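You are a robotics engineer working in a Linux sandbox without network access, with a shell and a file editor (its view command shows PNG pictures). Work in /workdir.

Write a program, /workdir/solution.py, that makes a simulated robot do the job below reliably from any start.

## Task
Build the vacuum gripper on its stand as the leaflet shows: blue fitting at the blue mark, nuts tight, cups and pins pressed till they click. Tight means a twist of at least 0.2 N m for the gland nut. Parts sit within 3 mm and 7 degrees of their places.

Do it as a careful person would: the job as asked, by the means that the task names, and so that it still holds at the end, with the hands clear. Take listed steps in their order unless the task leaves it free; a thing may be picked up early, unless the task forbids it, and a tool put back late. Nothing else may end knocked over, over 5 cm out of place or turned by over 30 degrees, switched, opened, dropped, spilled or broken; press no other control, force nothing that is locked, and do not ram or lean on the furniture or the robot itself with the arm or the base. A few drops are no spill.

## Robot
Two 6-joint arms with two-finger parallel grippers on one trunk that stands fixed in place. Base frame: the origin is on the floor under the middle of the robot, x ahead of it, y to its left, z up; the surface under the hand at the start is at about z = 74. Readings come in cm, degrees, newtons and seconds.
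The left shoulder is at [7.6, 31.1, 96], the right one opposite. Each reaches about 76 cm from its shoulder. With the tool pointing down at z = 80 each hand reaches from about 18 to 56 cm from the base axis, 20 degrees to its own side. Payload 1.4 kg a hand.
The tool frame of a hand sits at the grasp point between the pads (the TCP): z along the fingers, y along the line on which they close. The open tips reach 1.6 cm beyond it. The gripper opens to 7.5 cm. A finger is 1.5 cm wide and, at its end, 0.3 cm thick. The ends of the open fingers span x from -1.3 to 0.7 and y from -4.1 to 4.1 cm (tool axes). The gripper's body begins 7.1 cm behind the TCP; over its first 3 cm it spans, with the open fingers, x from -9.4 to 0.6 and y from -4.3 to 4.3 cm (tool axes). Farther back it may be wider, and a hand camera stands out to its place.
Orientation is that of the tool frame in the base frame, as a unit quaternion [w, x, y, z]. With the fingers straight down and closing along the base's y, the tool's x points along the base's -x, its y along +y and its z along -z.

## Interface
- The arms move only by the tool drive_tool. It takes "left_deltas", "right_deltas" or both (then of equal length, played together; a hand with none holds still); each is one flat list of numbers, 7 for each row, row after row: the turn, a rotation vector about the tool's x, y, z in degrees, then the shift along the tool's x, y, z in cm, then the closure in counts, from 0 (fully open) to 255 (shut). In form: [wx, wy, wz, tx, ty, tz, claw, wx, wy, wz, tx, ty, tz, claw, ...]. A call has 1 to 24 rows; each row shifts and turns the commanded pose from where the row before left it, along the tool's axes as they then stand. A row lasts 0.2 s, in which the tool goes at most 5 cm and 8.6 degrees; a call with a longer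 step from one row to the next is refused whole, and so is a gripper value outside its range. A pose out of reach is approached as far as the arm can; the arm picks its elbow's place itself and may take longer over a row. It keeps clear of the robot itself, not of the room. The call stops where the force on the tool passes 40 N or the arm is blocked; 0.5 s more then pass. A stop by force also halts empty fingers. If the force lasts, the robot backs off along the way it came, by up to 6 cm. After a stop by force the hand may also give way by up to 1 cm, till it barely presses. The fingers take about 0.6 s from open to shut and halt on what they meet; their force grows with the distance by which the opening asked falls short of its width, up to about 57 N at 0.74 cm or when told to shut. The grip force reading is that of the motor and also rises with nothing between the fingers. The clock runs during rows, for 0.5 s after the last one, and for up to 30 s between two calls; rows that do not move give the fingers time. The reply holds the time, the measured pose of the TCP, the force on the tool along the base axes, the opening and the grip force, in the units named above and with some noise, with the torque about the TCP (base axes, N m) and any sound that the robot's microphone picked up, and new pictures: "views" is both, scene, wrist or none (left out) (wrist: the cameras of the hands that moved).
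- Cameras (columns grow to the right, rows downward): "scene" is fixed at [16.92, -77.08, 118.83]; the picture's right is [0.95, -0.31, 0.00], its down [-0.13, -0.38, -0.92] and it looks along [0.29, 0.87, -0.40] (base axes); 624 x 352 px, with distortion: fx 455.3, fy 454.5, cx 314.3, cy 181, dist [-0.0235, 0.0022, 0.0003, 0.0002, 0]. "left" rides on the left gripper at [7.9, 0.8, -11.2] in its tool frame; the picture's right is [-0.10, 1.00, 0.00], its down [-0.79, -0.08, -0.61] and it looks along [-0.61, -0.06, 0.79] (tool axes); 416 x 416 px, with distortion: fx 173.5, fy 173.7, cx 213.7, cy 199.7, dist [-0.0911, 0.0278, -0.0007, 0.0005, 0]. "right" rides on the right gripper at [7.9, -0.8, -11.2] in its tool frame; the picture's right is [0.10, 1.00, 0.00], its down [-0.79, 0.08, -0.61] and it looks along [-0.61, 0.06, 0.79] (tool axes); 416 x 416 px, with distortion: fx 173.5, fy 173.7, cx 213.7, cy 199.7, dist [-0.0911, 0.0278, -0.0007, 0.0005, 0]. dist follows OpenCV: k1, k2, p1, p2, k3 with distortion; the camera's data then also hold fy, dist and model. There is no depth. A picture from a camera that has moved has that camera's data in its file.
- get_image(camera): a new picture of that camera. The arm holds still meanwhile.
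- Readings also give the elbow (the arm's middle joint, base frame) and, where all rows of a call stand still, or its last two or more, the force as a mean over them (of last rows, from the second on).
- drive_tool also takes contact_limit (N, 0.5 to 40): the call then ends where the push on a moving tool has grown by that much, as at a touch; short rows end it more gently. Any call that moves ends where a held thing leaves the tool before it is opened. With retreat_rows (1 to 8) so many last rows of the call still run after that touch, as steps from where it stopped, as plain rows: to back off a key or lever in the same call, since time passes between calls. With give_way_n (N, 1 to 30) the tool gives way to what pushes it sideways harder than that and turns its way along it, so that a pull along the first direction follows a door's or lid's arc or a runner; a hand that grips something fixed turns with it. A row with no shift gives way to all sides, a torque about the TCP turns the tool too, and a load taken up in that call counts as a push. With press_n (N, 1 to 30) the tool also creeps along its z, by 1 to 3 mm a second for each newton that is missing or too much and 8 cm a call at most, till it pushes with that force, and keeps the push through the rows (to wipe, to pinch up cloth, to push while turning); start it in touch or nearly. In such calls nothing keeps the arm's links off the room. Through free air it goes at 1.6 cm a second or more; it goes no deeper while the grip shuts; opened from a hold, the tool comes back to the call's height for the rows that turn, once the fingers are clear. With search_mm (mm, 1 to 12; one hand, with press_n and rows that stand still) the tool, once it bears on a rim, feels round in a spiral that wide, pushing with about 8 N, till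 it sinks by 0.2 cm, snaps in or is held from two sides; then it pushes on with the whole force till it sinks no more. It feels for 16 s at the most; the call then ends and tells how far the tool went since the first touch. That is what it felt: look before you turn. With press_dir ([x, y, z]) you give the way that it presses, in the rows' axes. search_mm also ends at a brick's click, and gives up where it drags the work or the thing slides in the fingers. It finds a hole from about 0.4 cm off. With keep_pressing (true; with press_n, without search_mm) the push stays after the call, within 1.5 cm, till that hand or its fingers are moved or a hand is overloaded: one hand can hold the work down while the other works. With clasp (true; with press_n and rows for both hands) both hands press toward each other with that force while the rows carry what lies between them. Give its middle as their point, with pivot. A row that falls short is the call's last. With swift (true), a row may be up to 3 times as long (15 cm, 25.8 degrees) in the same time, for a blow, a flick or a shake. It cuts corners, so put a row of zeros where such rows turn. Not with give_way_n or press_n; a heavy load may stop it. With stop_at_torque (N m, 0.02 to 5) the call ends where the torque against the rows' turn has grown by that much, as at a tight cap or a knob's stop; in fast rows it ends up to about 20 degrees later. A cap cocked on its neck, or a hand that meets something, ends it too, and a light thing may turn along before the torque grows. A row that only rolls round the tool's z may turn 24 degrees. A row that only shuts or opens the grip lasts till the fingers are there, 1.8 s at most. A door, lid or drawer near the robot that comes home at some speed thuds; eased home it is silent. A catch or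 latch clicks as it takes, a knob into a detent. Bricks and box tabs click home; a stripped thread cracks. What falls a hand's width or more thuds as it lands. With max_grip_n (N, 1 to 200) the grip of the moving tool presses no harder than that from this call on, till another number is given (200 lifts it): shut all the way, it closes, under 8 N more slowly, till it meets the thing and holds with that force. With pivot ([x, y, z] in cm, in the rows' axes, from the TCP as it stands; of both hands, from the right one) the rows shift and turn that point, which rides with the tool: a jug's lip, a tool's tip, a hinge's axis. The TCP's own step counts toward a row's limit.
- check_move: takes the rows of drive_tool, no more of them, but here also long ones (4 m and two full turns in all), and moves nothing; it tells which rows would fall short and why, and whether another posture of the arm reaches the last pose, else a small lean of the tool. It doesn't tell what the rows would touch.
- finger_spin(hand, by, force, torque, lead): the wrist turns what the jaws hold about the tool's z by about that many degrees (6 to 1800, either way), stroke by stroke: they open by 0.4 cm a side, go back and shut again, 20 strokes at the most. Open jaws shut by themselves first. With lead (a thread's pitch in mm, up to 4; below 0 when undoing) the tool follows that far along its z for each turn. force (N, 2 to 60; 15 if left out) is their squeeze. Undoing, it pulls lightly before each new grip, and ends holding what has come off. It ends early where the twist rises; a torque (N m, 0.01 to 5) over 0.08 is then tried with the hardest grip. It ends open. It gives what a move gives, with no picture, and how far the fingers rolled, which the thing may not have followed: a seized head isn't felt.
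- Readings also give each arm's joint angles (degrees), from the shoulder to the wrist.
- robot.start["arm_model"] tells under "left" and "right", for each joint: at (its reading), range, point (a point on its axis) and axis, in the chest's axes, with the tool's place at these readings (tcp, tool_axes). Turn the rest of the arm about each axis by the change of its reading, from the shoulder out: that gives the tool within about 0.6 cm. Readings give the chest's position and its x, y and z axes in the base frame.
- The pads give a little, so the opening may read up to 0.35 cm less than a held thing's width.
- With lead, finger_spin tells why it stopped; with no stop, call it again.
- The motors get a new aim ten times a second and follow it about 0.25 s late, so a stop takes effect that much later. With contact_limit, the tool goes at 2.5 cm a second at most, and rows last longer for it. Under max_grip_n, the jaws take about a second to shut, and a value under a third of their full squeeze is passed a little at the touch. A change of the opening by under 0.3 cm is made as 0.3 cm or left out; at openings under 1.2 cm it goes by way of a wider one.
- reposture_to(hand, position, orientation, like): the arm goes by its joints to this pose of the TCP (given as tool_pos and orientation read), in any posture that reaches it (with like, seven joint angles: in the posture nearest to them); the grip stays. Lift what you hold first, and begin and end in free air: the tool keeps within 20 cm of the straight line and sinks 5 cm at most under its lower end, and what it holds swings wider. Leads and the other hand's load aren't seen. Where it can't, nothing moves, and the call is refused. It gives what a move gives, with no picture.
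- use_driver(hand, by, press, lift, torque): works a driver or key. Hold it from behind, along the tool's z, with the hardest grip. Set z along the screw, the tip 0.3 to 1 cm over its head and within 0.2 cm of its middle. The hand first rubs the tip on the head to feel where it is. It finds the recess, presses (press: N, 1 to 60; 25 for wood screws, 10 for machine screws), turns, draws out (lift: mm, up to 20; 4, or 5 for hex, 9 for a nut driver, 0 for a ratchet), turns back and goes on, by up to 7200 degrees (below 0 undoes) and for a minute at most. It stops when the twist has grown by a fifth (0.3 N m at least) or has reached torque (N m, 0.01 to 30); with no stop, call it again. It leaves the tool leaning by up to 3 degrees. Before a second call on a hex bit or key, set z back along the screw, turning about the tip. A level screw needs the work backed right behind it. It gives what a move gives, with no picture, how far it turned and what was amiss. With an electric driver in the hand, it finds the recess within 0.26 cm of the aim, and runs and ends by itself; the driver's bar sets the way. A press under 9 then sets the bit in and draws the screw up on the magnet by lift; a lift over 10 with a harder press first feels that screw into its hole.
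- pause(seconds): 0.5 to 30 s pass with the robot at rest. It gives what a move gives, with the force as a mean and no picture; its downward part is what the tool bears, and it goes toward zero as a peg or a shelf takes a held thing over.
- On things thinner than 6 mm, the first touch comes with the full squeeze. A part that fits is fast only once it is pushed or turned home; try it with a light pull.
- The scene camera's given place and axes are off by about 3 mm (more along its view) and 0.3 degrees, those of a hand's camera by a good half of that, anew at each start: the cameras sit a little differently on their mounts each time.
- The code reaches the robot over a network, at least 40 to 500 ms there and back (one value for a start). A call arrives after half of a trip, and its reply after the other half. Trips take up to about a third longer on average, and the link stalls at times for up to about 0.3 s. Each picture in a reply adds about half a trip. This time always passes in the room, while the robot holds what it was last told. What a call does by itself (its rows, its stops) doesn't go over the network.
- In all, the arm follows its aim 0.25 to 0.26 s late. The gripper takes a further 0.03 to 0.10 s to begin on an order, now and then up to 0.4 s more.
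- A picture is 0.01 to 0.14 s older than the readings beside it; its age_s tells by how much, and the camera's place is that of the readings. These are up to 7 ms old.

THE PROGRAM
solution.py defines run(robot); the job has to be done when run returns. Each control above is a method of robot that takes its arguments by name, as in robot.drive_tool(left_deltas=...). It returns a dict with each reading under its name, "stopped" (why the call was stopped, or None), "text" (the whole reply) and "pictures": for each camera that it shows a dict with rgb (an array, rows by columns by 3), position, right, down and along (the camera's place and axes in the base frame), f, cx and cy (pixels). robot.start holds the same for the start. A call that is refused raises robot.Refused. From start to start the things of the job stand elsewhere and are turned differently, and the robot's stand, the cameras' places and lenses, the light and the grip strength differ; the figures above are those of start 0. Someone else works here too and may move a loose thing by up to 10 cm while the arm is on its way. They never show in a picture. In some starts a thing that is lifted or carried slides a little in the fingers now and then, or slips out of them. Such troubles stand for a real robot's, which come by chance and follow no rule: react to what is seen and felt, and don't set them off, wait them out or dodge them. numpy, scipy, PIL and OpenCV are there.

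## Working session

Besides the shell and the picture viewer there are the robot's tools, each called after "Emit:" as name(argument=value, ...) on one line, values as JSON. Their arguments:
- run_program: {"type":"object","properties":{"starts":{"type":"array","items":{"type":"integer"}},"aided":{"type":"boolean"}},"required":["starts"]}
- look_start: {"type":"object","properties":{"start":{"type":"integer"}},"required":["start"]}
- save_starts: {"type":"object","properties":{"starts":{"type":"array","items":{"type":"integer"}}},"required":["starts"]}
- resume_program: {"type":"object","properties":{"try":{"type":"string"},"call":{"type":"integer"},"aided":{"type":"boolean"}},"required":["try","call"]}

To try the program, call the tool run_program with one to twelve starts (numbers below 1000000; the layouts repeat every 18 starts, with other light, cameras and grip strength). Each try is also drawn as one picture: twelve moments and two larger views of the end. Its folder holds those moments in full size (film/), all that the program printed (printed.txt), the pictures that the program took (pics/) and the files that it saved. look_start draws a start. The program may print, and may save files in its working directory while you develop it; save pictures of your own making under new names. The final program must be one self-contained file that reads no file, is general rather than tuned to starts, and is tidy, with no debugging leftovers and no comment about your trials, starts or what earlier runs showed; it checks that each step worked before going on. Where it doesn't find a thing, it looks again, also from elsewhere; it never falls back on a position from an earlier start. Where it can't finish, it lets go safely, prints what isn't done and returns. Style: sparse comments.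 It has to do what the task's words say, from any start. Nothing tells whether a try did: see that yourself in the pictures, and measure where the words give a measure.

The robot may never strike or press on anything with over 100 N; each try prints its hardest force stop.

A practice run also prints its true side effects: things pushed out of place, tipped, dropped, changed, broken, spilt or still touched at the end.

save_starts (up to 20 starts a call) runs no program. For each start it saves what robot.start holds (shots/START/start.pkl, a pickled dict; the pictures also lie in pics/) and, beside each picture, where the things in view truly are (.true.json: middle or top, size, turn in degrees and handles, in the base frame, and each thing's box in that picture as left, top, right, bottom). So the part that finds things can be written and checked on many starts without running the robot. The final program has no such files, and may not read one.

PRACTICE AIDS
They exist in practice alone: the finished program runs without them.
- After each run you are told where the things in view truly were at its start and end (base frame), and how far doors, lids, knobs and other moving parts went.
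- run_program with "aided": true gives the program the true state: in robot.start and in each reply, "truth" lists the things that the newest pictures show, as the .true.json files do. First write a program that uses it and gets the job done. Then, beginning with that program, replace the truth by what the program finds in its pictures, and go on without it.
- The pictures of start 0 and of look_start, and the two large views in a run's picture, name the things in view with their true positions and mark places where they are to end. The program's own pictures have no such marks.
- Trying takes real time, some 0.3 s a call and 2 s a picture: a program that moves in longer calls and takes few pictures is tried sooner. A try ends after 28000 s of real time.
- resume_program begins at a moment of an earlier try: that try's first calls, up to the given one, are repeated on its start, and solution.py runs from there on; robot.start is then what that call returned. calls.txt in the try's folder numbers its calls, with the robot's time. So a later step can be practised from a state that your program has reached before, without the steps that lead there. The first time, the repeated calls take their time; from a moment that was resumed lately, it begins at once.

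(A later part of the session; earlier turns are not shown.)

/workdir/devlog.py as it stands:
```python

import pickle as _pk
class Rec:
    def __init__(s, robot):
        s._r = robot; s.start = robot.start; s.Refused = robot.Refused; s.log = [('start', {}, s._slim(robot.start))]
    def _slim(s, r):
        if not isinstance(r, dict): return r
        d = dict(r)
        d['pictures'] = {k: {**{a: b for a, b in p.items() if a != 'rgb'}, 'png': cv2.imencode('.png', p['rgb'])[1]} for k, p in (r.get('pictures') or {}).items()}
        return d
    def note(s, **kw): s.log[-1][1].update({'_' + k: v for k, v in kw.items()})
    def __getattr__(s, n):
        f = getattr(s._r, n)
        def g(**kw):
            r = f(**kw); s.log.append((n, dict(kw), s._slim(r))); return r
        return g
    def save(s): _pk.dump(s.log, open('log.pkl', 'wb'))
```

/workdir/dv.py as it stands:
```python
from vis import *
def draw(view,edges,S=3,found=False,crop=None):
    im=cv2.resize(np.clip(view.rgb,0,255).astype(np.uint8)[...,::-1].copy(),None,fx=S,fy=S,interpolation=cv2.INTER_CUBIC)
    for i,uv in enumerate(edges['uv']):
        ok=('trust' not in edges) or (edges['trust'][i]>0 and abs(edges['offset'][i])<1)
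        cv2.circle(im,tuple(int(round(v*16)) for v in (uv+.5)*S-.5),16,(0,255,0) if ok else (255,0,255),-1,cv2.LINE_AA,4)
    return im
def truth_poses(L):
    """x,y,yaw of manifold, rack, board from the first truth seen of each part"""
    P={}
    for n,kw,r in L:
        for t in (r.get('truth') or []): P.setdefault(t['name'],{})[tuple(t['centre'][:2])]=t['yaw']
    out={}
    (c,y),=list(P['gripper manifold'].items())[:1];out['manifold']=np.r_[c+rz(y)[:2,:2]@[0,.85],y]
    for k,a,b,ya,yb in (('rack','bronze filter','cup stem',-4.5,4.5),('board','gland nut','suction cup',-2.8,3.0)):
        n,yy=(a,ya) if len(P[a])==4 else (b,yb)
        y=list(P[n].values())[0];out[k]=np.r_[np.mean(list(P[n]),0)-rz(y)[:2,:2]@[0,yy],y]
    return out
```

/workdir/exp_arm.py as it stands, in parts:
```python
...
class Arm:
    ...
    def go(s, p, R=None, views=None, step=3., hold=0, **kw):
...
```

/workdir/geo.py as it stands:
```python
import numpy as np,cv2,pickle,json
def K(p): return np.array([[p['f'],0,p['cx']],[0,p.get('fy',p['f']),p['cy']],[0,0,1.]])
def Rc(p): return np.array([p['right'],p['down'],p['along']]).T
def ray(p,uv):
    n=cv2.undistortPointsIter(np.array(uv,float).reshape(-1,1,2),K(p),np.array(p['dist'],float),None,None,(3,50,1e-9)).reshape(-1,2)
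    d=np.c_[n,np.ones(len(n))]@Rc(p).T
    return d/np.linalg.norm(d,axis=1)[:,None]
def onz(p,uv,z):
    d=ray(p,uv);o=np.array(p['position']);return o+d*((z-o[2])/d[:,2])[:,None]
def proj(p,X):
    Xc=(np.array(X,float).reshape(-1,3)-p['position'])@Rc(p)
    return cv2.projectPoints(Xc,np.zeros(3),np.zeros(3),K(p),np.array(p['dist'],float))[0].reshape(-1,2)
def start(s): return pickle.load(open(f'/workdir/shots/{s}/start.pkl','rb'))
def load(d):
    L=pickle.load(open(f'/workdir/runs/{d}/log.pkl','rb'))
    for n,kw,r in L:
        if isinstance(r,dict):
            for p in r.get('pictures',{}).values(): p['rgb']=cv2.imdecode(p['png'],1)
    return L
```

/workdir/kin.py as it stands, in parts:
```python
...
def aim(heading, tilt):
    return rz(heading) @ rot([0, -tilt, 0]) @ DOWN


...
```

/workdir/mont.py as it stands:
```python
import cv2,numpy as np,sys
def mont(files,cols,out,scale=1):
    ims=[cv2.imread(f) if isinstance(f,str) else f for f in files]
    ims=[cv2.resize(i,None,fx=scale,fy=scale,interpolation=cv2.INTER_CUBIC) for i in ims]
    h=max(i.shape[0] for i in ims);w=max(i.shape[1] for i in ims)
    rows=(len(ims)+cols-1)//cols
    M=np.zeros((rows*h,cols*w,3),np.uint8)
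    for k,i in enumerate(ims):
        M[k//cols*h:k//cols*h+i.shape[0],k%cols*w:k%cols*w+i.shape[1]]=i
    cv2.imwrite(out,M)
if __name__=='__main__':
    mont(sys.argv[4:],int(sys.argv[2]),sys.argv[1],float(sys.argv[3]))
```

View /workdir/start0/pics/000_scene.png

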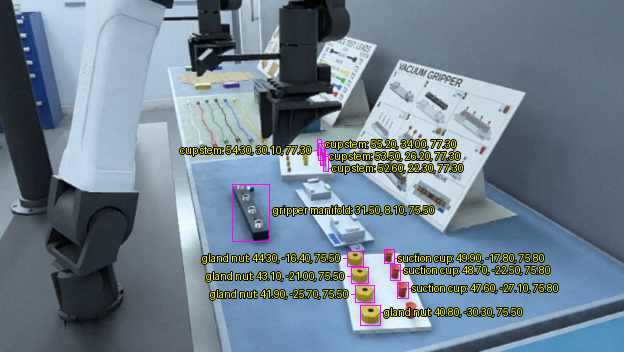

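```bash
cd /workdir && cat > lay.py <<'E'
import json,glob,numpy as np
from kin import *
np.set_printoptions(precision=1,suppress=True,linewidth=200)
def layout(s):
    P={}
    for f in glob.glob(f'/workdir/shots/{s}/pics/*.true.json'):
        d=json.load(open(f))
        for t in (d if isinstance(d,list) else d.get('things',d)):
            P.setdefault(t['name'],{})[tuple(t['centre'])]=t
    return P
if __name__=='__main__':
  for s in range(18):
    P=layout(s)
    print(s,*[(k.split()[-1],len(v),np.mean(list(v),0)[:2],list(v.values())[0]['yaw']) for k,v in P.items()])
E
python lay.py 2>&1 | sed 's/array//g' | cut -c1-420; head -c 600 shots/0/pics/000_scene.true.json; cat ba.py
```

```text
0 ('manifold', 1, ([31.5,  8.1]), 91.0) ('filter', 4, ([45.1, 30.1]), -102.0) ('stem', 4, ([53.9, 28.1]), -102.0) ('nut', 4, ([ 42.5, -23.3]), -104.0) ('cup', 3, ([ 48.7, -22.5]), -104.0)
1 ('manifold', 1, ([24.5,  8.9]), 98.0) ('filter', 4, ([30.1, 30.8]), -61.0) ('stem', 4, ([38.1, 35.1]), -61.0) ('nut', 4, ([ 23.4, -16.9]), -83.0) ('cup', 3, ([ 28.9, -13.8]), -83.0)
2 ('manifold', 1, ([ 50.8, -15.8]), -91.0) ('filter', 4, ([22. , 24.8]), -98.0) ('stem', 4, ([30.9, 23.5]), -98.0) ('nut', 4, ([ 29.6, -18.7]), -93.0) ('cup', 3, ([ 35.5, -16.6]), -93.0)
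3 ('manifold', 1, ([32. ,  3.7]), 48.0) ('stem', 4, ([44.6, 23.9]), -105.0) ('filter', 2, ([34.9, 22.4]), -105.0) ('nut', 4, ([ 51.2, -30.2]), -94.0) ('cup', 4, ([ 56.9, -30.6]), -94.0) ('pin', 1, ([40.8, 27. ]), -105.0)
4 ('manifold', 1, ([23.7,  8.6]), 85.0) ('filter', 4, ([22.3, 30.5]), -91.0) ('stem', 4, ([31.3, 30.4]), -91.0) ('nut', 4, ([ 39.2, -20.7]), -97.0) ('cup', 3, ([ 45.2, -19. ]), -97.0)
5 ('manifold', 1, ([25.1,  4.5]), -60.0) ('filter', 4, ([32.2, 34.6]), -109.0) ('stem', 4, ([40.8, 31.7]), -109.0) ('nut', 4, ([ 38.4, -25.3]), -76.0) ('cup', 3, ([ 43.5, -21.6]), -76.0)
6 ('manifold', 1, ([31., -8.]), 93.0) ('filter', 4, ([37.5, 29.8]), -128.0) ('stem', 4, ([44.6, 24.2]), -128.0) ('nut', 4, ([ 48.6, -29. ]), -97.0) ('cup', 3, ([ 54.7, -27.4]), -97.0)
7 ('manifold', 1, ([27.9, -3.1]), 93.0) ('filter', 4, ([23.5, 28.4]), -64.0) ('stem', 4, ([31.6, 32.3]), -64.0) ('nut', 4, ([ 40.5, -24. ]), -90.0) ('cup', 3, ([ 46.3, -21.5]), -90.0)
8 ('manifold', 1, ([31.7,  1.2]), 100.0) ('filter', 4, ([33.5, 23.7]), -93.0) ('stem', 4, ([42.5, 23.3]), -93.0) ('nut', 4, ([ 53.1, -30.8]), -90.0) ('cup', 3, ([ 58.9, -28.4]), -90.0)
9 ('manifold', 1, ([31.3,  8.5]), -59.0) ('filter', 4, ([30.6, 37.4]), -123.0) ('stem', 4, ([38.2, 32.5]), -123.0) ('nut', 4, ([ 31.8, -21.1]), -58.0) ('cup', 3, ([ 35.4, -16. ]), -58.0)
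10 ('manifold', 1, ([59.4, 11.3]), -87.0) ('filter', 4, ([34. , 20.3]), -54.0) ('stem', 4, ([41.4, 25.6]), -54.0) ('nut', 4, ([ 36.8, -19.9]), -68.0) ('cup', 3, ([ 41.3, -15.5]), -68.0)
11 ('manifold', 1, ([29.3, 17. ]), -70.0) ('filter', 3, ([46.8, 23.8]), -119.0) ('stem', 4, ([54.4, 18.9]), -119.0) ('nut', 4, ([ 34.5, -26.8]), -71.0) ('cup', 4, ([ 40. , -24.9]), -71.0)
12 ('manifold', 1, ([37., -5.]), 69.0) ('filter', 4, ([43.5, 25.9]), -93.0) ('stem', 4, ([52.5, 25.3]), -93.0) ('nut', 4, ([ 36.4, -27.8]), -112.0) ('cup', 3, ([ 42.7, -27.7]), -112.0)
13 ('manifold', 1, ([29.5, -1.2]), 90.0) ('filter', 4, ([21.7, 27.6]), -85.0) ('stem', 4, ([30.7, 28.4]), -85.0) ('nut', 4, ([ 39.9, -24.8]), -69.0) ('cup', 3, ([ 44.4, -20.5]), -69.0)
14 ('manifold', 1, ([41.5, 14.5]), 129.0) ('filter', 4, ([52.1, 34.5]), -54.0) ('stem', 4, ([59.4, 39.9]), -54.0) ('nut', 4, ([ 40. , -18.2]), -101.0) ('cup', 3, ([ 46.2, -17. ]), -101.0)
15 ('manifold', 1, ([60.6, 12.2]), 93.0) ('filter', 4, ([39.6, 40.7]), -98.0) ('stem', 4, ([48.5, 39.5]), -98.0) ('nut', 4, ([ 38.8, -13.2]), -62.0) ('cup', 3, ([42.8, -8.3]), -62.0)
16 ('manifold', 1, ([40.9,  8.8]), -101.0) ('filter', 3, ([44.8, 41.4]), -74.0) ('stem', 4, ([54., 42.]), -74.0) ('nut', 4, ([ 36.9, -16.2]), -85.0) ('cup', 4, ([ 42.7, -15.8]), -85.0)
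17 ('manifold', 1, ([26.2, -1.6]), 46.0) ('filter', 4, ([38.9, 18.8]), -89.0) ('stem', 4, ([47.9, 19.1]), -89.0) ('nut', 4, ([ 32.4, -33. ]), -108.0) ('cup', 3, ([ 38.6, -32.6]), -108.0)
{"time_s": 0.0, "things": [{"name": "gripper manifold", "centre": [31.5, 8.1, 75.5], "size": [22.4, 4.7, 3.0], "yaw": 91.0, "tilt": 0, "foot_top_z": [74.0, 77.0], "box": [232, 184, 269, 241]}, {"name": "bronze filter", "centre": [46.4, 35.9, 76.4], "size": [0.9, 0.9, 1.2], "yaw": -102.0, "tilt": 0, "foot_top_z": [75.8, 77.0]}, {"name": "cup stem", "centre": [55.2, 34.0, 77.3], "size": [1.4, 1.4, 5.3], "yaw": -102.0, "tilt": 0, "foot_top_z": [74.7, 80.0], "box": [317, 139, 321, 155]}, {"name": "bronze filter", "centre": [45.5, 32.0, 76.4], "size": [0.9, 0.9, 1.2], "yaw": -102.0, "tilt": 0, "foofrom shapes0 import *
from dv import *
import geo,pickle,sys
np.set_printoptions(precision=2,suppress=True,linewidth=200)
def world_pts(bodies,e):
    X=np.zeros_like(e['local'])
    for i in np.unique(e['owner']): m=e['owner']==i;X[m]=bodies[i].at(e['local'][m])
    return X
def sethand(v): v.hand.p=v.p+v.R@v.hp;v.hand.R=v.R@v.hR
def fitcam(v,bodies,sched=(10,8,5,3,2)):
    acc=np.zeros(6);c=v.tp.copy();P=np.diag(1/np.array([1.5]*3+[5]*3)**2)
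    for reach in sched:
        sethand(v);B=bodies+[v.hand]
        e=measure(v,outlines(v,B,bodies),reach)
        if len(e['uv'])<10: return 0
        X=world_pts(B,e)
        for it in range(4):
            r,g=linearise(v,X,e);J=-twist_rows(X,g,c);s=max(.6,reach*.5*.7**it)
            w=e['trust']/(1+(r/s)**2)**2/s**2/4
            d=np.linalg.solve(J.T@(J*w[:,None])+P,J.T@(w*r)-P@acc);acc+=d;shift(v,d,c)
    return (e['trust']*np.exp(-.5*(r/.8)**2)).sum()/e['weight'].sum()
def views(L):
    V=[]
    for i,(n,kw,r) in enumerate(L):
        for side in ('left','right'):
            if side in r.get('pictures',{}) and side+'_tool_pos' in r:
                v=View(r['pictures'][side]);v.side=side;v.i=i;v.p0,v.R0=v.p.copy(),v.R.copy();v.tp,v.tR=read_pose(r,side)
                v.hp,v.hR=v.R.T@(v.tp-v.p),v.R.T@v.tR;v.w=r[side+'_gripper_width'];v.hand=Body('hand',hand_solids(side,v.w));V.append(v)
    return V
if __name__=='__main__':
    S=build(G0);out={}
    for d,st in (('004_start0',(46,3)),('004_start5',(41.5,3.2)),('004_start7',(41,-1))):
        L=geo.load(d);TP=truth_poses(L);TP['stand']=(*st,-90)
        bodies=[Body(k,S[k],(v[0],v[1],74),rz(v[2])) for k,v in TP.items()]
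        v=View(L[-1][2]['pictures']['scene']);b=bodies[-1]
        for reach in (12,12,8,5,3):
            e=measure(v,outlines(v,bodies,[b]),reach)
            for it in range(4):
                X=b.at(e['local']);r,g=linearise(v,X,e);w=e['trust']/(1+(r/(reach*.5))**2)**2;J=g[:,:2];b.p[:2]+=np.linalg.solve(J.T@(J*w[:,None]),J.T@(w*r))
        print(b.p);TP['stand']=(*b.p[:2],-90)
        V=views(L);rng=np.random.default_rng(0);sc=[]
        for v in V:
            best=(-1,)
            for k in range(5):
                v.p,v.R=v.p0.copy(),v.R0.copy()
                if k: shift(v,rng.normal(size=6)*[.4,.4,.4,2,2,2],v.tp)
                s=fitcam(v,bodies)
                if s>best[0]: best=(s,v.p,v.R)
                if s>.6: break
            sc.append(best)
        print(np.array([s[0] for s in sc]));out[d]=(TP,sc)
    pickle.dump(out,open('ba0.pkl','wb'))
```

```bash
cd /workdir && ls runs/004_start0/pics | grep png | head -80 | tr '\n' ' '; grep -n "def run" -A45 runs/004_start0/solution.py
```

```text
000_left.png 000_right.png 000_scene.png 004_left.png 006_left.png 007_left.png 010_left.png 011_left.png 012_left.png 014_left.png 015_left.png 017_left.png 018_left.png 021_left.png 023_left.png 024_left.png 025_left.png 027_left.png 029_left.png 030_left.png 031_left.png 033_left.png 036_left.png 037_left.png 039_left.png 040_left.png 042_left.png 043_left.png 045_left.png 046_left.png 048_left.png 052_left.png 053_left.png 055_left.png 056_left.png 057_right.png 059_right.png 060_right.png 063_right.png 064_right.png 065_right.png 067_right.png 068_right.png 069_right.png 071_right.png 073_right.png 075_right.png 076_right.png 077_right.png 079_right.png 080_right.png 081_right.png 082_right.png 084_right.png 086_right.png 087_right.png 089_right.png 090_right.png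 091_right.png 093_right.png 094_right.png 095_right.png 097_right.png 100_right.png 101_right.png 103_right.png 104_right.png 105_scene.png 145:def run(robot):
146-    robot = Rec(robot)
147-    rng = np.random.default_rng(1)
148-    T = robot.start['truth']
149-    def c(n): return np.mean([t['centre'] for t in T if t['name'] == n], 0)
150-    man = c('gripper manifold'); rack = (c('cup stem') + c('bronze filter')) / 2; board = (c('gland nut') + c('suction cup')) / 2
151-    stand = {31.5: (46, 3), 24.5: (42, 0), 25.1: (41, 3), 27.9: (41, -1), 29.5: (42, 3), 41.5: (57, 2)}[round(man[0], 1)]
152-    A = {h: Arm(robot, h) for h in ('left', 'right')}
153-    print(robot.check_move(left_deltas=[0, 0, 0, -40, 0, 0, 0])['text'])
154-    for h, sg in (('left', 1), ('right', -1)): A[h].go([28, 38 * sg, 97], aim(0, 5))
155-    for h, sg in (('left', 1), ('right', -1)):
156-        a = A[h]
157-        for hd, p in ((-20, [30, 25, 100]), (-40, [33, 10, 100]), (0, [40, 20, 100])):
158-            a.go([p[0], p[1] * sg, p[2]], aim(hd * sg, 15), views='wrist', hold=2)
159-        for cen, z0, sp, n in ((rack if sg > 0 else board, 84 if sg > 0 else 81, (3, 5), 7), (stand, 81.5, (2, 11), 9), (man, 81, (2, 10), 9)):
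160-            for i in range(n):
161-                for tries in range(500):
162-                    p = np.array([cen[0] + 2 + rng.uniform(-1, 1) * sp[0], cen[1] + (2 * i / (n - 1) - 1) * sp[1], z0 + rng.choice([0, 0, 1, 5])])
163-                    az = np.degrees(np.arctan2(*(p[:2] - a.k.base)[::-1]))
164-                    R = aim(az + rng.uniform(-85, 85), rng.uniform(-5, 32))
165-                    if a.k.margin(a.k.inverse(p, R)) > 8: break
166-                else: continue
167-                if np.linalg.norm(p[:2] - rack[:2]) < 22: p[2] = max(p[2], 84)
168-                if i == 0: a.go(p + [0, 0, 3], R) if a.k.margin(a.k.inverse(p + [0, 0, 3], R)) > 2 else None
169-                a.go(p, R, views='wrist', hold=3)
170-        a.go([30, 15 * sg, 92], aim(0, 5))
171-        a.go([28, 38 * sg, 97], aim(0, 5))
172-        for cl in (100, 170, 210, 255):
173-            a.claw = cl; r = a.go(a.p, hold=4, views='wrist'); print(cl, r[h + '_gripper_width'], r[h + '_grasp_force'])
174-    robot.get_image(camera='scene')
175-    robot.save()
```

```bash
cd /workdir && python - <<'E'
import cv2
from mont import mont
d='runs/004_start0/pics/'
ims=[cv2.imread(d+f+'.png')[::-1,::-1][110:].copy() for f in ('004_left','006_left','011_left','024_left','037_left','063_right')]
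mont(ims,3,'v/a.png',1.3)
E
```

```text
(no output)
```

View /workdir/v/a.png

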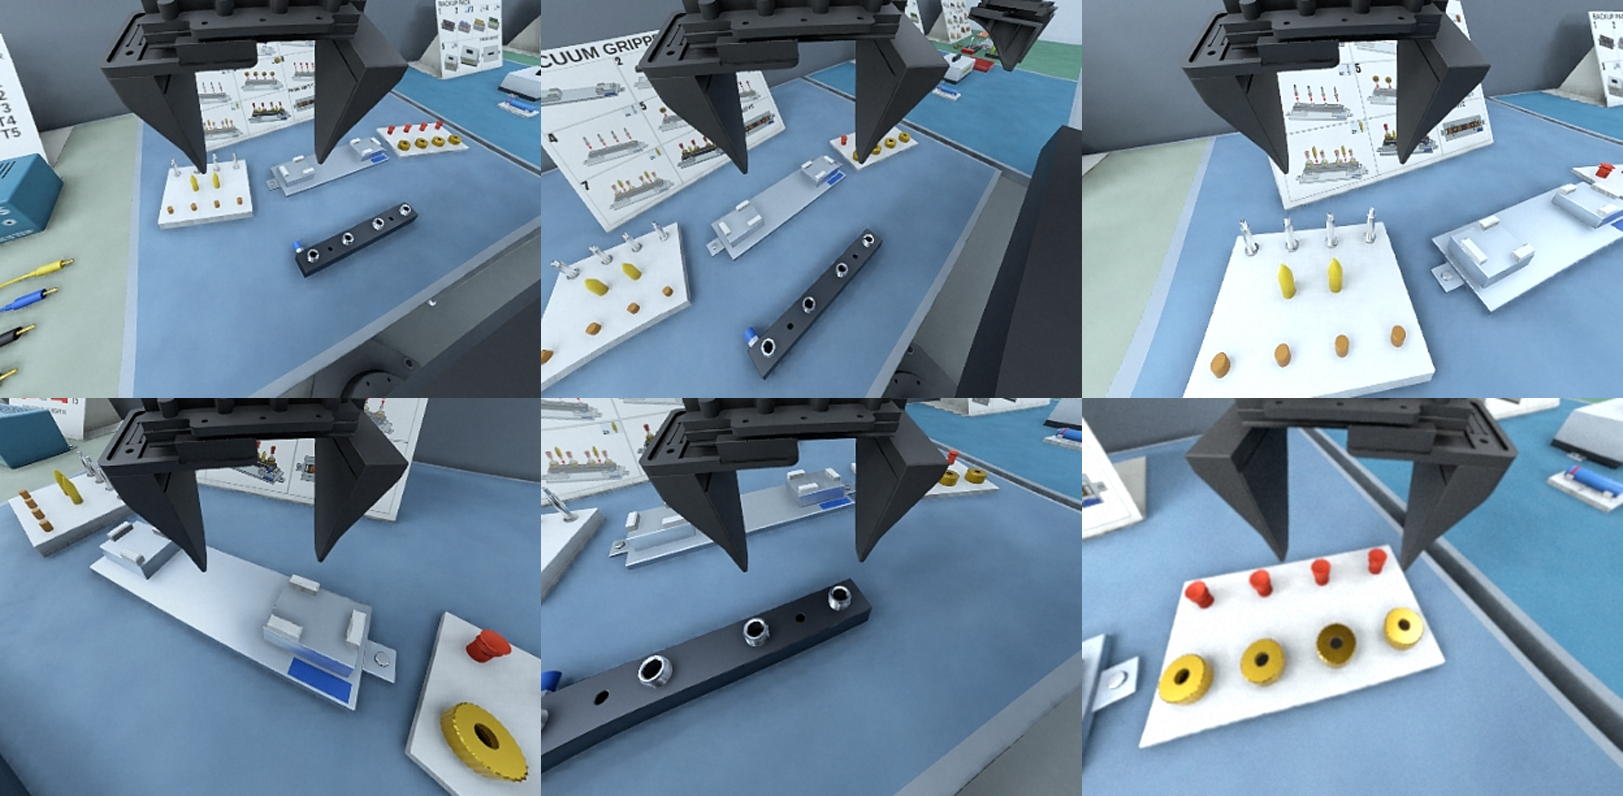

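```bash
cd /workdir && cut -c1-170 runs/005_start0/o.txt; python - <<'E'
import geo
L=geo.load('005_start0')
print(L[5][2]['text'])
print([ (k,v) for k,v in L[0][2].items() if k not in ('pictures','text')])
E
```

```text
arrive cmd [36. 28. 78.] err [-0.05 -0.01  0.12] [-0.1  0.2 -0.5] [-0.32, 0.14, 2.02] [-0.04, 0.06, -0.06] 7.2  
hold cmd [36. 28. 78.] err [-0.09  0.03  0.09] [-0.1  0.2 -0.5] [0.28, 0.17, 2.27] [-0.05, 0.08, -0.07] 8.8  
hold cmd [36. 28. 78.] err [-0.1   0.03  0.09] [-0.1  0.2 -0.5] [0.34, 0.43, 2.09] [-0.04, 0.09, -0.05] 10.6  
x0.05 cmd [36.05 28.   78.  ] err [-0.15  0.   -0.01] [-0.1  0.3 -0.4] [-4.02, 0.49, 2.29] [-0.03, 0.1, -0.04] 11.9  
x0.05 cmd [36.1 28.  78. ] err [-0.19  0.    0.  ] [-0.1  0.3 -0.4] [-4.37, 0.62, 2.19] [-0.02, 0.06, -0.08] 13.2  
x0.1 cmd [36.2 28.  78. ] err [-0.12 -0.03  0.03] [-0.1  0.2 -0.5] [-4.76, 0.73, 2.09] [-0.04, 0.02, -0.05] 14.5  
x-0.05 cmd [36.15 28.   78.  ] err [-0.05 -0.03  0.04] [-0.1  0.2 -0.5] [-4.88, 0.72, 1.85] [-0.01, 0.03, -0.07] 15.8  
x-0.05 cmd [36.1 28.  78. ] err [-0.04  0.    0.02] [-0.1  0.2 -0.5] [0.05, 0.18, 2.31] [-0.03, 0.07, -0.1] 17.2  
x-0.1 cmd [36. 28. 78.] err [-0.18  0.   -0.1 ] [-0.1  0.4 -0.5] [1.3, 0.51, 0.09] [-0.02, 0.04, -0.07] 18.5  
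x-0.1 cmd [35.9 28.  78. ] err [-0.09  0.01 -0.08] [-0.1  0.4 -0.5] [4.04, -0.13, -1.64] [-0.04, 0.07, -0.07] 19.8  
x0.1 cmd [36. 28. 78.] err [-0.19  0.01 -0.08] [-0.1  0.4 -0.5] [3.5, -0.25, -1.8] [-0.06, 0.03, -0.05] 21.1  
y0.05 cmd [36.   28.05 78.  ] err [-0.2  -0.04 -0.08] [-0.1  0.4 -0.5] [3.73, 0.2, -1.8] [-0.02, 0.07, -0.11] 22.4  
y0.05 cmd [36.  28.1 78. ] err [-0.17 -0.04 -0.08] [-0.1  0.4 -0.4] [1.79, -0.14, -1.91] [-0.03, 0.01, -0.07] 23.7  
y0.1 cmd [36.  28.2 78. ] err [-0.18 -0.07 -0.06] [-0.1  0.4 -0.2] [1.61, -0.76, -1.97] [-0.03, 0.03, 0.0] 25.0  
y-0.05 cmd [36.   28.15 78.  ] err [-0.17 -0.02 -0.06] [-0.1  0.4 -0.2] [2.03, -0.59, -1.88] [-0.03, 0.0, -0.02] 26.4  
y-0.05 cmd [36.  28.1 78. ] err [-0.15  0.01 -0.06] [-0.1  0.4 -0.2] [-1.98, 0.13, -1.59] [-0.02, 0.01, -0.01] 27.7  
y-0.1 cmd [36. 28. 78.] err [-0.13  0.01 -0.06] [-0.1  0.3 -0.5] [-1.58, 0.38, -1.54] [0.02, 0.05, -0.09] 29.0  
y-0.1 cmd [36.  27.9 78. ] err [-0.14  0.04 -0.07] [-0.1  0.4 -0.5] [-2.38, 1.27, 0.78] [-0.04, 0.08, -0.09] 30.3  
y0.1 cmd [36. 28. 78.] err [-0.13 -0.04 -0.05] [-0.1  0.3 -0.5] [0.08, 0.49, -0.64] [-0.07, 0.04, -0.03] 31.6  
z0.05 cmd [36.   28.   78.05] err [-0.13 -0.04 -0.1 ] [-0.1  0.3 -0.5] [1.85, 0.21, -0.88] [-0.03, 0.03, -0.08] 32.9  
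z0.05 cmd [36.  28.  78.1] err [-0.12 -0.02 -0.14] [-0.1  0.3 -0.5] [1.52, 0.02, -2.2] [-0.03, 0.04, -0.05] 34.2  
z0.1 cmd [36.  28.  78.2] err [-0.09  0.   -0.18] [-0.1  0.2 -0.5] [1.45, -0.12, -3.87] [-0.05, -0.04, -0.05] 35.7  
z-0.05 cmd [36.   28.   78.15] err [-0.08  0.   -0.12] [-0.1  0.2 -0.5] [1.26, 0.58, -3.65] [-0.03, -0.02, -0.04] 37.0  
z-0.05 cmd [36.  28.  78.1] err [-0.07 -0.03 -0.08] [-0.1  0.2 -0.5] [-0.93, 0.65, -2.01] [-0.02, 0.0, -0.09] 38.3  
z-0.1 cmd [36. 28. 78.] err [-0.07 -0.01  0.  ] [-0.1  0.2 -0.5] [-2.49, 0.34, 0.58] [-0.04, 0.01, -0.04] 39.6  
z-0.1 cmd [36.  28.  77.9] err [-0.08  0.02  0.07] [-0.1  0.3 -0.4] [-2.54, 0.23, 2.38] [-0.05, 0.08, -0.02] 40.9  
z0.1 cmd [36. 28. 78.] err [-0.08 -0.04 -0.03] [-0.1  0.3 -0.5] [0.63, 0.84, 1.18] [-0.01, -0.01, -0.07] 42.2  
down cmd [36.   28.   76.35] err [-0.09 -0.01  0.05] [-0.1  0.2 -0.4] [-1.79, 0.24, 2.83] [-0.02, 0.08, -0.02] 44.9  
down cmd [36.  28.  76.1] err [-0.05 -0.09  0.12] [-0.1  0.2 -0.5] [-0.41, 1.04, 2.91] [-0.03, 0.06, -0.03] 46.2  
down cmd [36.   28.   75.85] err [-0.06 -0.01  0.07] [-0.1  0.2 -0.4] [0.17, 0.29, 3.16] [0.0, 0.05, -0.05] 47.5  
down cmd [36.  28.  75.6] err [-0.07 -0.02  0.06] [-0.1  0.3 -0.4] [-1.95, 0.49, 2.57] [-0.06, 0.08, -0.1] 48.9  
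down cmd [36.   28.   75.35] err [-0.08  0.02  0.22] [-0.1  0.3 -0.4] [-3.95, 0.22, 9.95] [-0.01, -0.02, -0.03] 50.2  
down cmd [36.  28.  75.1] err [-0.11 -0.01  0.42] [-0.1  0.4 -0.5] [-3.86, 0.58, 17.44] [0.04, 0.1, -0.04] 51.5  
down cmd [36.   28.   74.85] err [-0.11 -0.02  0.63] [ 0.   0.6 -0.3] [-5.71, 0.27, 26.23] [0.03, 0.04, -0.03] 52.8  
hold cmd [36.   28.   74.85] err [-0.11 -0.01  0.63] [ 0.   0.6 -0.3] [-5.06, 0.53, 26.01] [0.03, 0.06, -0.03] 55.8  
up cmd [36. 28. 78.] err [-0.01 -0.01 -0.12] [-0.1  0.1 -0.4] [-0.1, 0.23, -3.5] [0.0, -0.08, -0.06] 57.3  
contact cmd [36. 28. 73.] err [ 0.06 -0.04  2.63] [-0.1  0.4 -0.5] [-3.4, 0.5, 1.3] [0.05, -0.05, -0.01] 60.6 stopped in row 13 (left hand): the force on the tool changed
hold cmd [36. 28. 73.] err [0.08 0.06 2.66] [-0.1  0.3 -0.2] [1.17, -0.18, 1.76] [0.0, 0.13, -0.02] 61.9  
up3 cmd [36. 28. 76.] err [0.2  0.09 2.52] [-0.2 -0.1 -0.1] [0.22, -0.62, -3.54] [0.01, -0.08, -0.05] 63.5  
near cmd [36. 28. 76.] err [-0.06 -0.01  0.19] [-0.1  0.1 -0.4] [-0.19, 0.49, 2.71] [0.02, 0.05, -0.05] 64.8  
press cmd [36. 28. 76.] err [-0.26 -0.03 -0.5 ] [-0.1  0.7 -0.4] [-3.79, 0.66, 21.1] [0.03, 0.04, -0.07] 68.7  
hold cmd [36. 28. 76.] err [-0.26 -0.03 -0.5 ] [-0.1  0.7 -0.4] [-3.41, 0.65, 21.31] [0.08, 0.02, -0.04] 70.0  
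up3 cmd [36. 28. 79.] err [-0.07  0.05 -1.1 ] [-0.1 -0.1 -0.1] [0.04, -0.34, -3.61] [-0.02, -0.09, -0.01] 71.5  
near cmd [36. 28. 76.] err [-0.07  0.03  0.31] [-0.1  0.1 -0.2] [-0.17, 0.1, 2.43] [0.01, 0.07, -0.07] 72.9  
search cmd [36. 28. 76.] err [-0.19 -0.06 -0.41] [ 0.3  0.2 -0.2] [-1.82, 0.12, 11.01] [0.04, 0.07, 0.04] 90.8  [('the left tool went since the first touch', [0.0, -0.01,
hold cmd [36. 28. 76.] err [-0.19 -0.06 -0.41] [ 0.3  0.2 -0.2] [1.84, 0.52, 10.61] [0.01, 0.12, 0.06] 92.1  
up3 cmd [36. 28. 79.] err [-0.14 -0.14 -0.78] [ 0.3  0.1 -0.2] [0.23, 0.42, -2.89] [0.06, -0.06, -0.03] 93.6  
77 0 left hand would fall short: row 1 (row 1: the arm would meet the robot's body; short by 4.9 cm and 0.0 degrees; no clear posture reaches the last pose from here)
77 20 left hand would fall short: row 1 (row 1: the arm would meet the robot's body; short by 16.2 cm and 0.0 degrees; no clear posture reaches the last pose from here)
83 0 left hand would fall short: row 1 (row 1: the arm would meet the robot's body; short by 3.2 cm and 0.0 degrees; no clear posture reaches the last pose from here)
90 0 every row is in reach
clock: 10.6
left_tool_pos: [35.9, 28.03, 78.09]
left_orientation: [0.129, 0.004, 0.992, -0.001]
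left_ft_force: [1.1, 0.2, 2.5]
left_mean force: [0.34, 0.43, 2.09]
left_wrist_torque: [-0.04, 0.09, -0.05]
left_gripper_width: 0.63
left_grasp_force: 0.0
left_joint angles: [3.7, 19.6, 0.0, 131.0, 14.6, 90.7, 3.2]
left_elbow: [16.77, 29.28, 120.9]
right_tool_pos: [27.87, -38.0, 96.99]
right_orientation: [0.04, 0.004, 0.999, -0.002]
right_ft_force: [1.9, 0.4, 1.2]
right_mean force: [3.43, -0.27, 1.15]
right_wrist_torque: [-0.04, 0.05, -0.09]
right_gripper_width: 7.5
right_grasp_force: 0.0
right_joint angles: [-17.7, -3.5, 0.0, 109.7, 69.4, 88.8, -17.3]
right_elbow: [6.41, -30.1, 122.31]
left joints allow a turn about the tool's z of: [130.0, -120.0]
chest position: [-0.01, -0.0, 96.0]
chest axes: [[1.0, 0.0, 0.0], [0.0, 1.0, 0.0], [0.0, 0.0, 1.0]]
[('stopped', None), ('clock', 0.0), ('left_tool_pos', [25.38, 46.63, 98.62]), ('left_orientation', [-0.005, -0.004, 1.0, 0.001]), ('left_ft_force', [1.4, -0.3, 1.1]), ('left_wrist_torque', [-0.01, -0.02, -0.01]), ('left_gripper_width', 7.5), ('left_grasp_force', 0.0), ('left_joint angles', [-34.8, 4.3, 0.0, 98.9, 77.2, 90.4, -34.3]), ('left_elbow', [9.3, 32.31, 122.29]), ('right_tool_pos', [31.85, -9.95, 96.75]), ('right_orientation', [0.0, -0.004, 1.0, 0.005]), ('right_ft_force', [-0.9, 0.0, -0.1]), ('right_wrist_torque', [0.01, 0.03, -0.02]), ('right_gripper_width', 7.5), ('right_grasp_force', 0.1), ('right_joint angles', [33.4, 19.8, 0.0, 84.0, 75.8, 89.5, 32.9]), ('right_elbow', [15.12, -24.01, 120.79]), ('chest position', [-0.01, -0.0, 96.0]), ('chest axes', [[1.0, 0.0, 0.0], [0.0, 1.0, 0.0], [0.0, 0.0, 1.0]]), ('arm_model', {'left': {'at': [-34.8, 4.31, 0.0, 98.86, 77.24, 90.4, -34.25], 'range': [[-148.0, 173.0], [-88.0, 118.0], [0.0, 0.0], [2.0, 175.0], [-88.0, 88.0], [2.0, 178.0], [-118.0, 118.0]], 'point': [[6.0, 30.0,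 -4.09], [7.64, 31.14, 0.0], [7.64, 31.14, 0.0], [9.27, 32.27, 26.33], [29.98, 46.67, 26.58], [33.18, 48.89, 19.16], [29.9, 46.65, 15.65]], 'axis': [[0.0, 0.0, -1.0], [-0.5708, 0.8211, 0.0], [0.0, 0.0, 0.0], [-0.5708, 0.8211, 0.0], [-0.5708, 0.8211, 0.0], [0.8211, 0.5708, -0.0072], [0.0099, -0.0016, 1.0]], 'slides': [False, False, False, False, False, False, False], 'tcp': [25.37, 46.62, 2.6], 'tool_axes': [[-0.9999, -0.0096, 0.0099], [-0.0095, 1.0, 0.0017], [-0.0099, 0.0016, -1.0]]}, 'right': {'at': [33.38, 19.83, 0.0, 84.03, 75.83, 89.52, 32.85], 'range': [[-148.0, 173.0], [-88.0, 118.0], [0.0, 0.0], [2.0, 175.0], [-88.0, 88.0], [2.0, 178.0], [-118.0, 118.0]], 'point': [[6.0, -30.0, -4.09], [7.67, -28.9, 0.0], [7.67, -28.9, 0.0], [15.15, -23.97, 24.83], [36.21, -10.09, 24.79], [39.54, -7.9, 17.41], [36.24, -10.04, 13.86]], 'axis': [[0.0, 0.0, 1.0], [-0.5502, 0.835, 0.0], [0.0, 0.0, 0.0], [-0.5502, 0.835, 0.0], [-0.5502, 0.835, 0.0], [-0.835, -0.5502, -0.0055], [0.0, 0.0101, -1.0]], 'slides': [False, False, False, False, False, False, False], 'tcp': [31.84, -9.95, 0.76], 'tool_axes': [[-1.0, -0.0092, 0.0], [-0.0092, 0.9999, 0.0101], [0.0, 0.0101, -1.0]]}})]
```

```bash
cd /workdir && cat > exp_survey.py <<'E'
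def run(robot):
    robot = Rec(robot)
    A = {h: Arm(robot, h) for h in ('left', 'right')}
    for h, sg in (('left', 1), ('right', -1)): A[h].go([26, 40 * sg, 98], aim(0, 10))
    for h, sg in (('left', 1), ('right', -1)):
        a = A[h]
        for hd, p in ((-10, [33, 28, 100]), (-25, [33, 8, 100]), (-10, [43, 12, 100]), (0, [43, 32, 100])):
            a.go([p[0], p[1] * sg, p[2]], aim(hd * sg, 15), views='wrist', hold=2)
        if sg > 0: a.go([26, 40 * sg, 98], aim(0, 10))
    robot.save()
E
cat kin.py devlog.py exp_arm.py exp_survey.py > solution.py; python - <<'E'
import geo
for s in range(18):
    r=geo.start(s);print(s,r['left_tool_pos'],r['right_tool_pos'],r['chest position'],end=' | ')
p=r['pictures']['left'];print({k:v for k,v in p.items() if k!='rgb'})
E
```

```text
0 [25.38, 46.63, 98.62] [31.85, -9.95, 96.75] [-0.01, -0.0, 96.0] | 1 [32.4, 26.61, 102.29] [27.15, -3.62, 96.75] [-0.01, 0.02, 95.99] | 2 [32.35, 9.2, 96.7] [34.42, -19.48, 96.71] [-0.03, -0.0, 95.99] | 3 [27.13, 44.63, 101.2] [24.91, -47.52, 101.93] [-0.0, -0.0, 96.0] | 4 [30.03, 15.1, 96.72] [26.92, -5.51, 96.68] [-0.01, -0.01, 96.01] | 5 [25.54, 10.06, 101.27] [32.24, -8.86, 96.75] [-0.0, 0.01, 96.01] | 6 [26.82, 6.05, 96.75] [35.69, -22.09, 96.74] [-0.01, 0.01, 96.0] | 7 [31.06, 12.42, 96.74] [26.33, -7.25, 100.13] [0.01, -0.02, 96.01] | 8 [31.85, 10.66, 96.71] [24.68, -47.86, 100.3] [0.01, 0.01, 95.99] | 9 [29.02, 16.49, 102.32] [31.71, -10.53, 96.75] [-0.0, -0.01, 96.01] | 10 [24.59, 47.34, 101.42] [30.89, -13.38, 96.76] [-0.01, -0.0, 96.0] | 11 [26.32, 45.83, 96.5] [29.87, -14.9, 96.72] [-0.0, -0.02, 96.02] | 12 [31.31, 12.07, 96.72] [29.85, -15.01, 99.53] [-0.0, -0.0, 96.0] | 13 [29.16, 16.58, 101.35] [26.32, -45.64, 101.78] [-0.01, 0.01, 96.0] | 14 [22.86, 49.52, 96.69] [31.98, -9.06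, 96.8] [0.01, -0.02, 95.99] | 15 [35.97, 24.71, 96.72] [29.2, -40.74, 98.89] [0.0, -0.02, 96.0] | 16 [22.19, 50.4, 99.2] [27.19, -2.62, 96.78] [0.0, -0.01, 95.99] | 17 [28.68, 41.72, 96.71] [31.34, -24.07, 96.71] [-0.0, -0.02, 96.01] | {'position': array([ 20.85,  42.35, 108.09]), 'right': array([0.0882, 0.9961, 0.0045]), 'down': array([ 0.7942, -0.0731,  0.6032]), 'along': array([ 0.6012, -0.0497, -0.7975]), 'f': 173.5, 'cx': 213.7, 'cy': 199.7, 'fy': 173.7, 'dist': array([-0.0911,  0.0278, -0.0007,  0.0005,  0.    ]), 'model': 'radial', 'age_s': 0.026}
```

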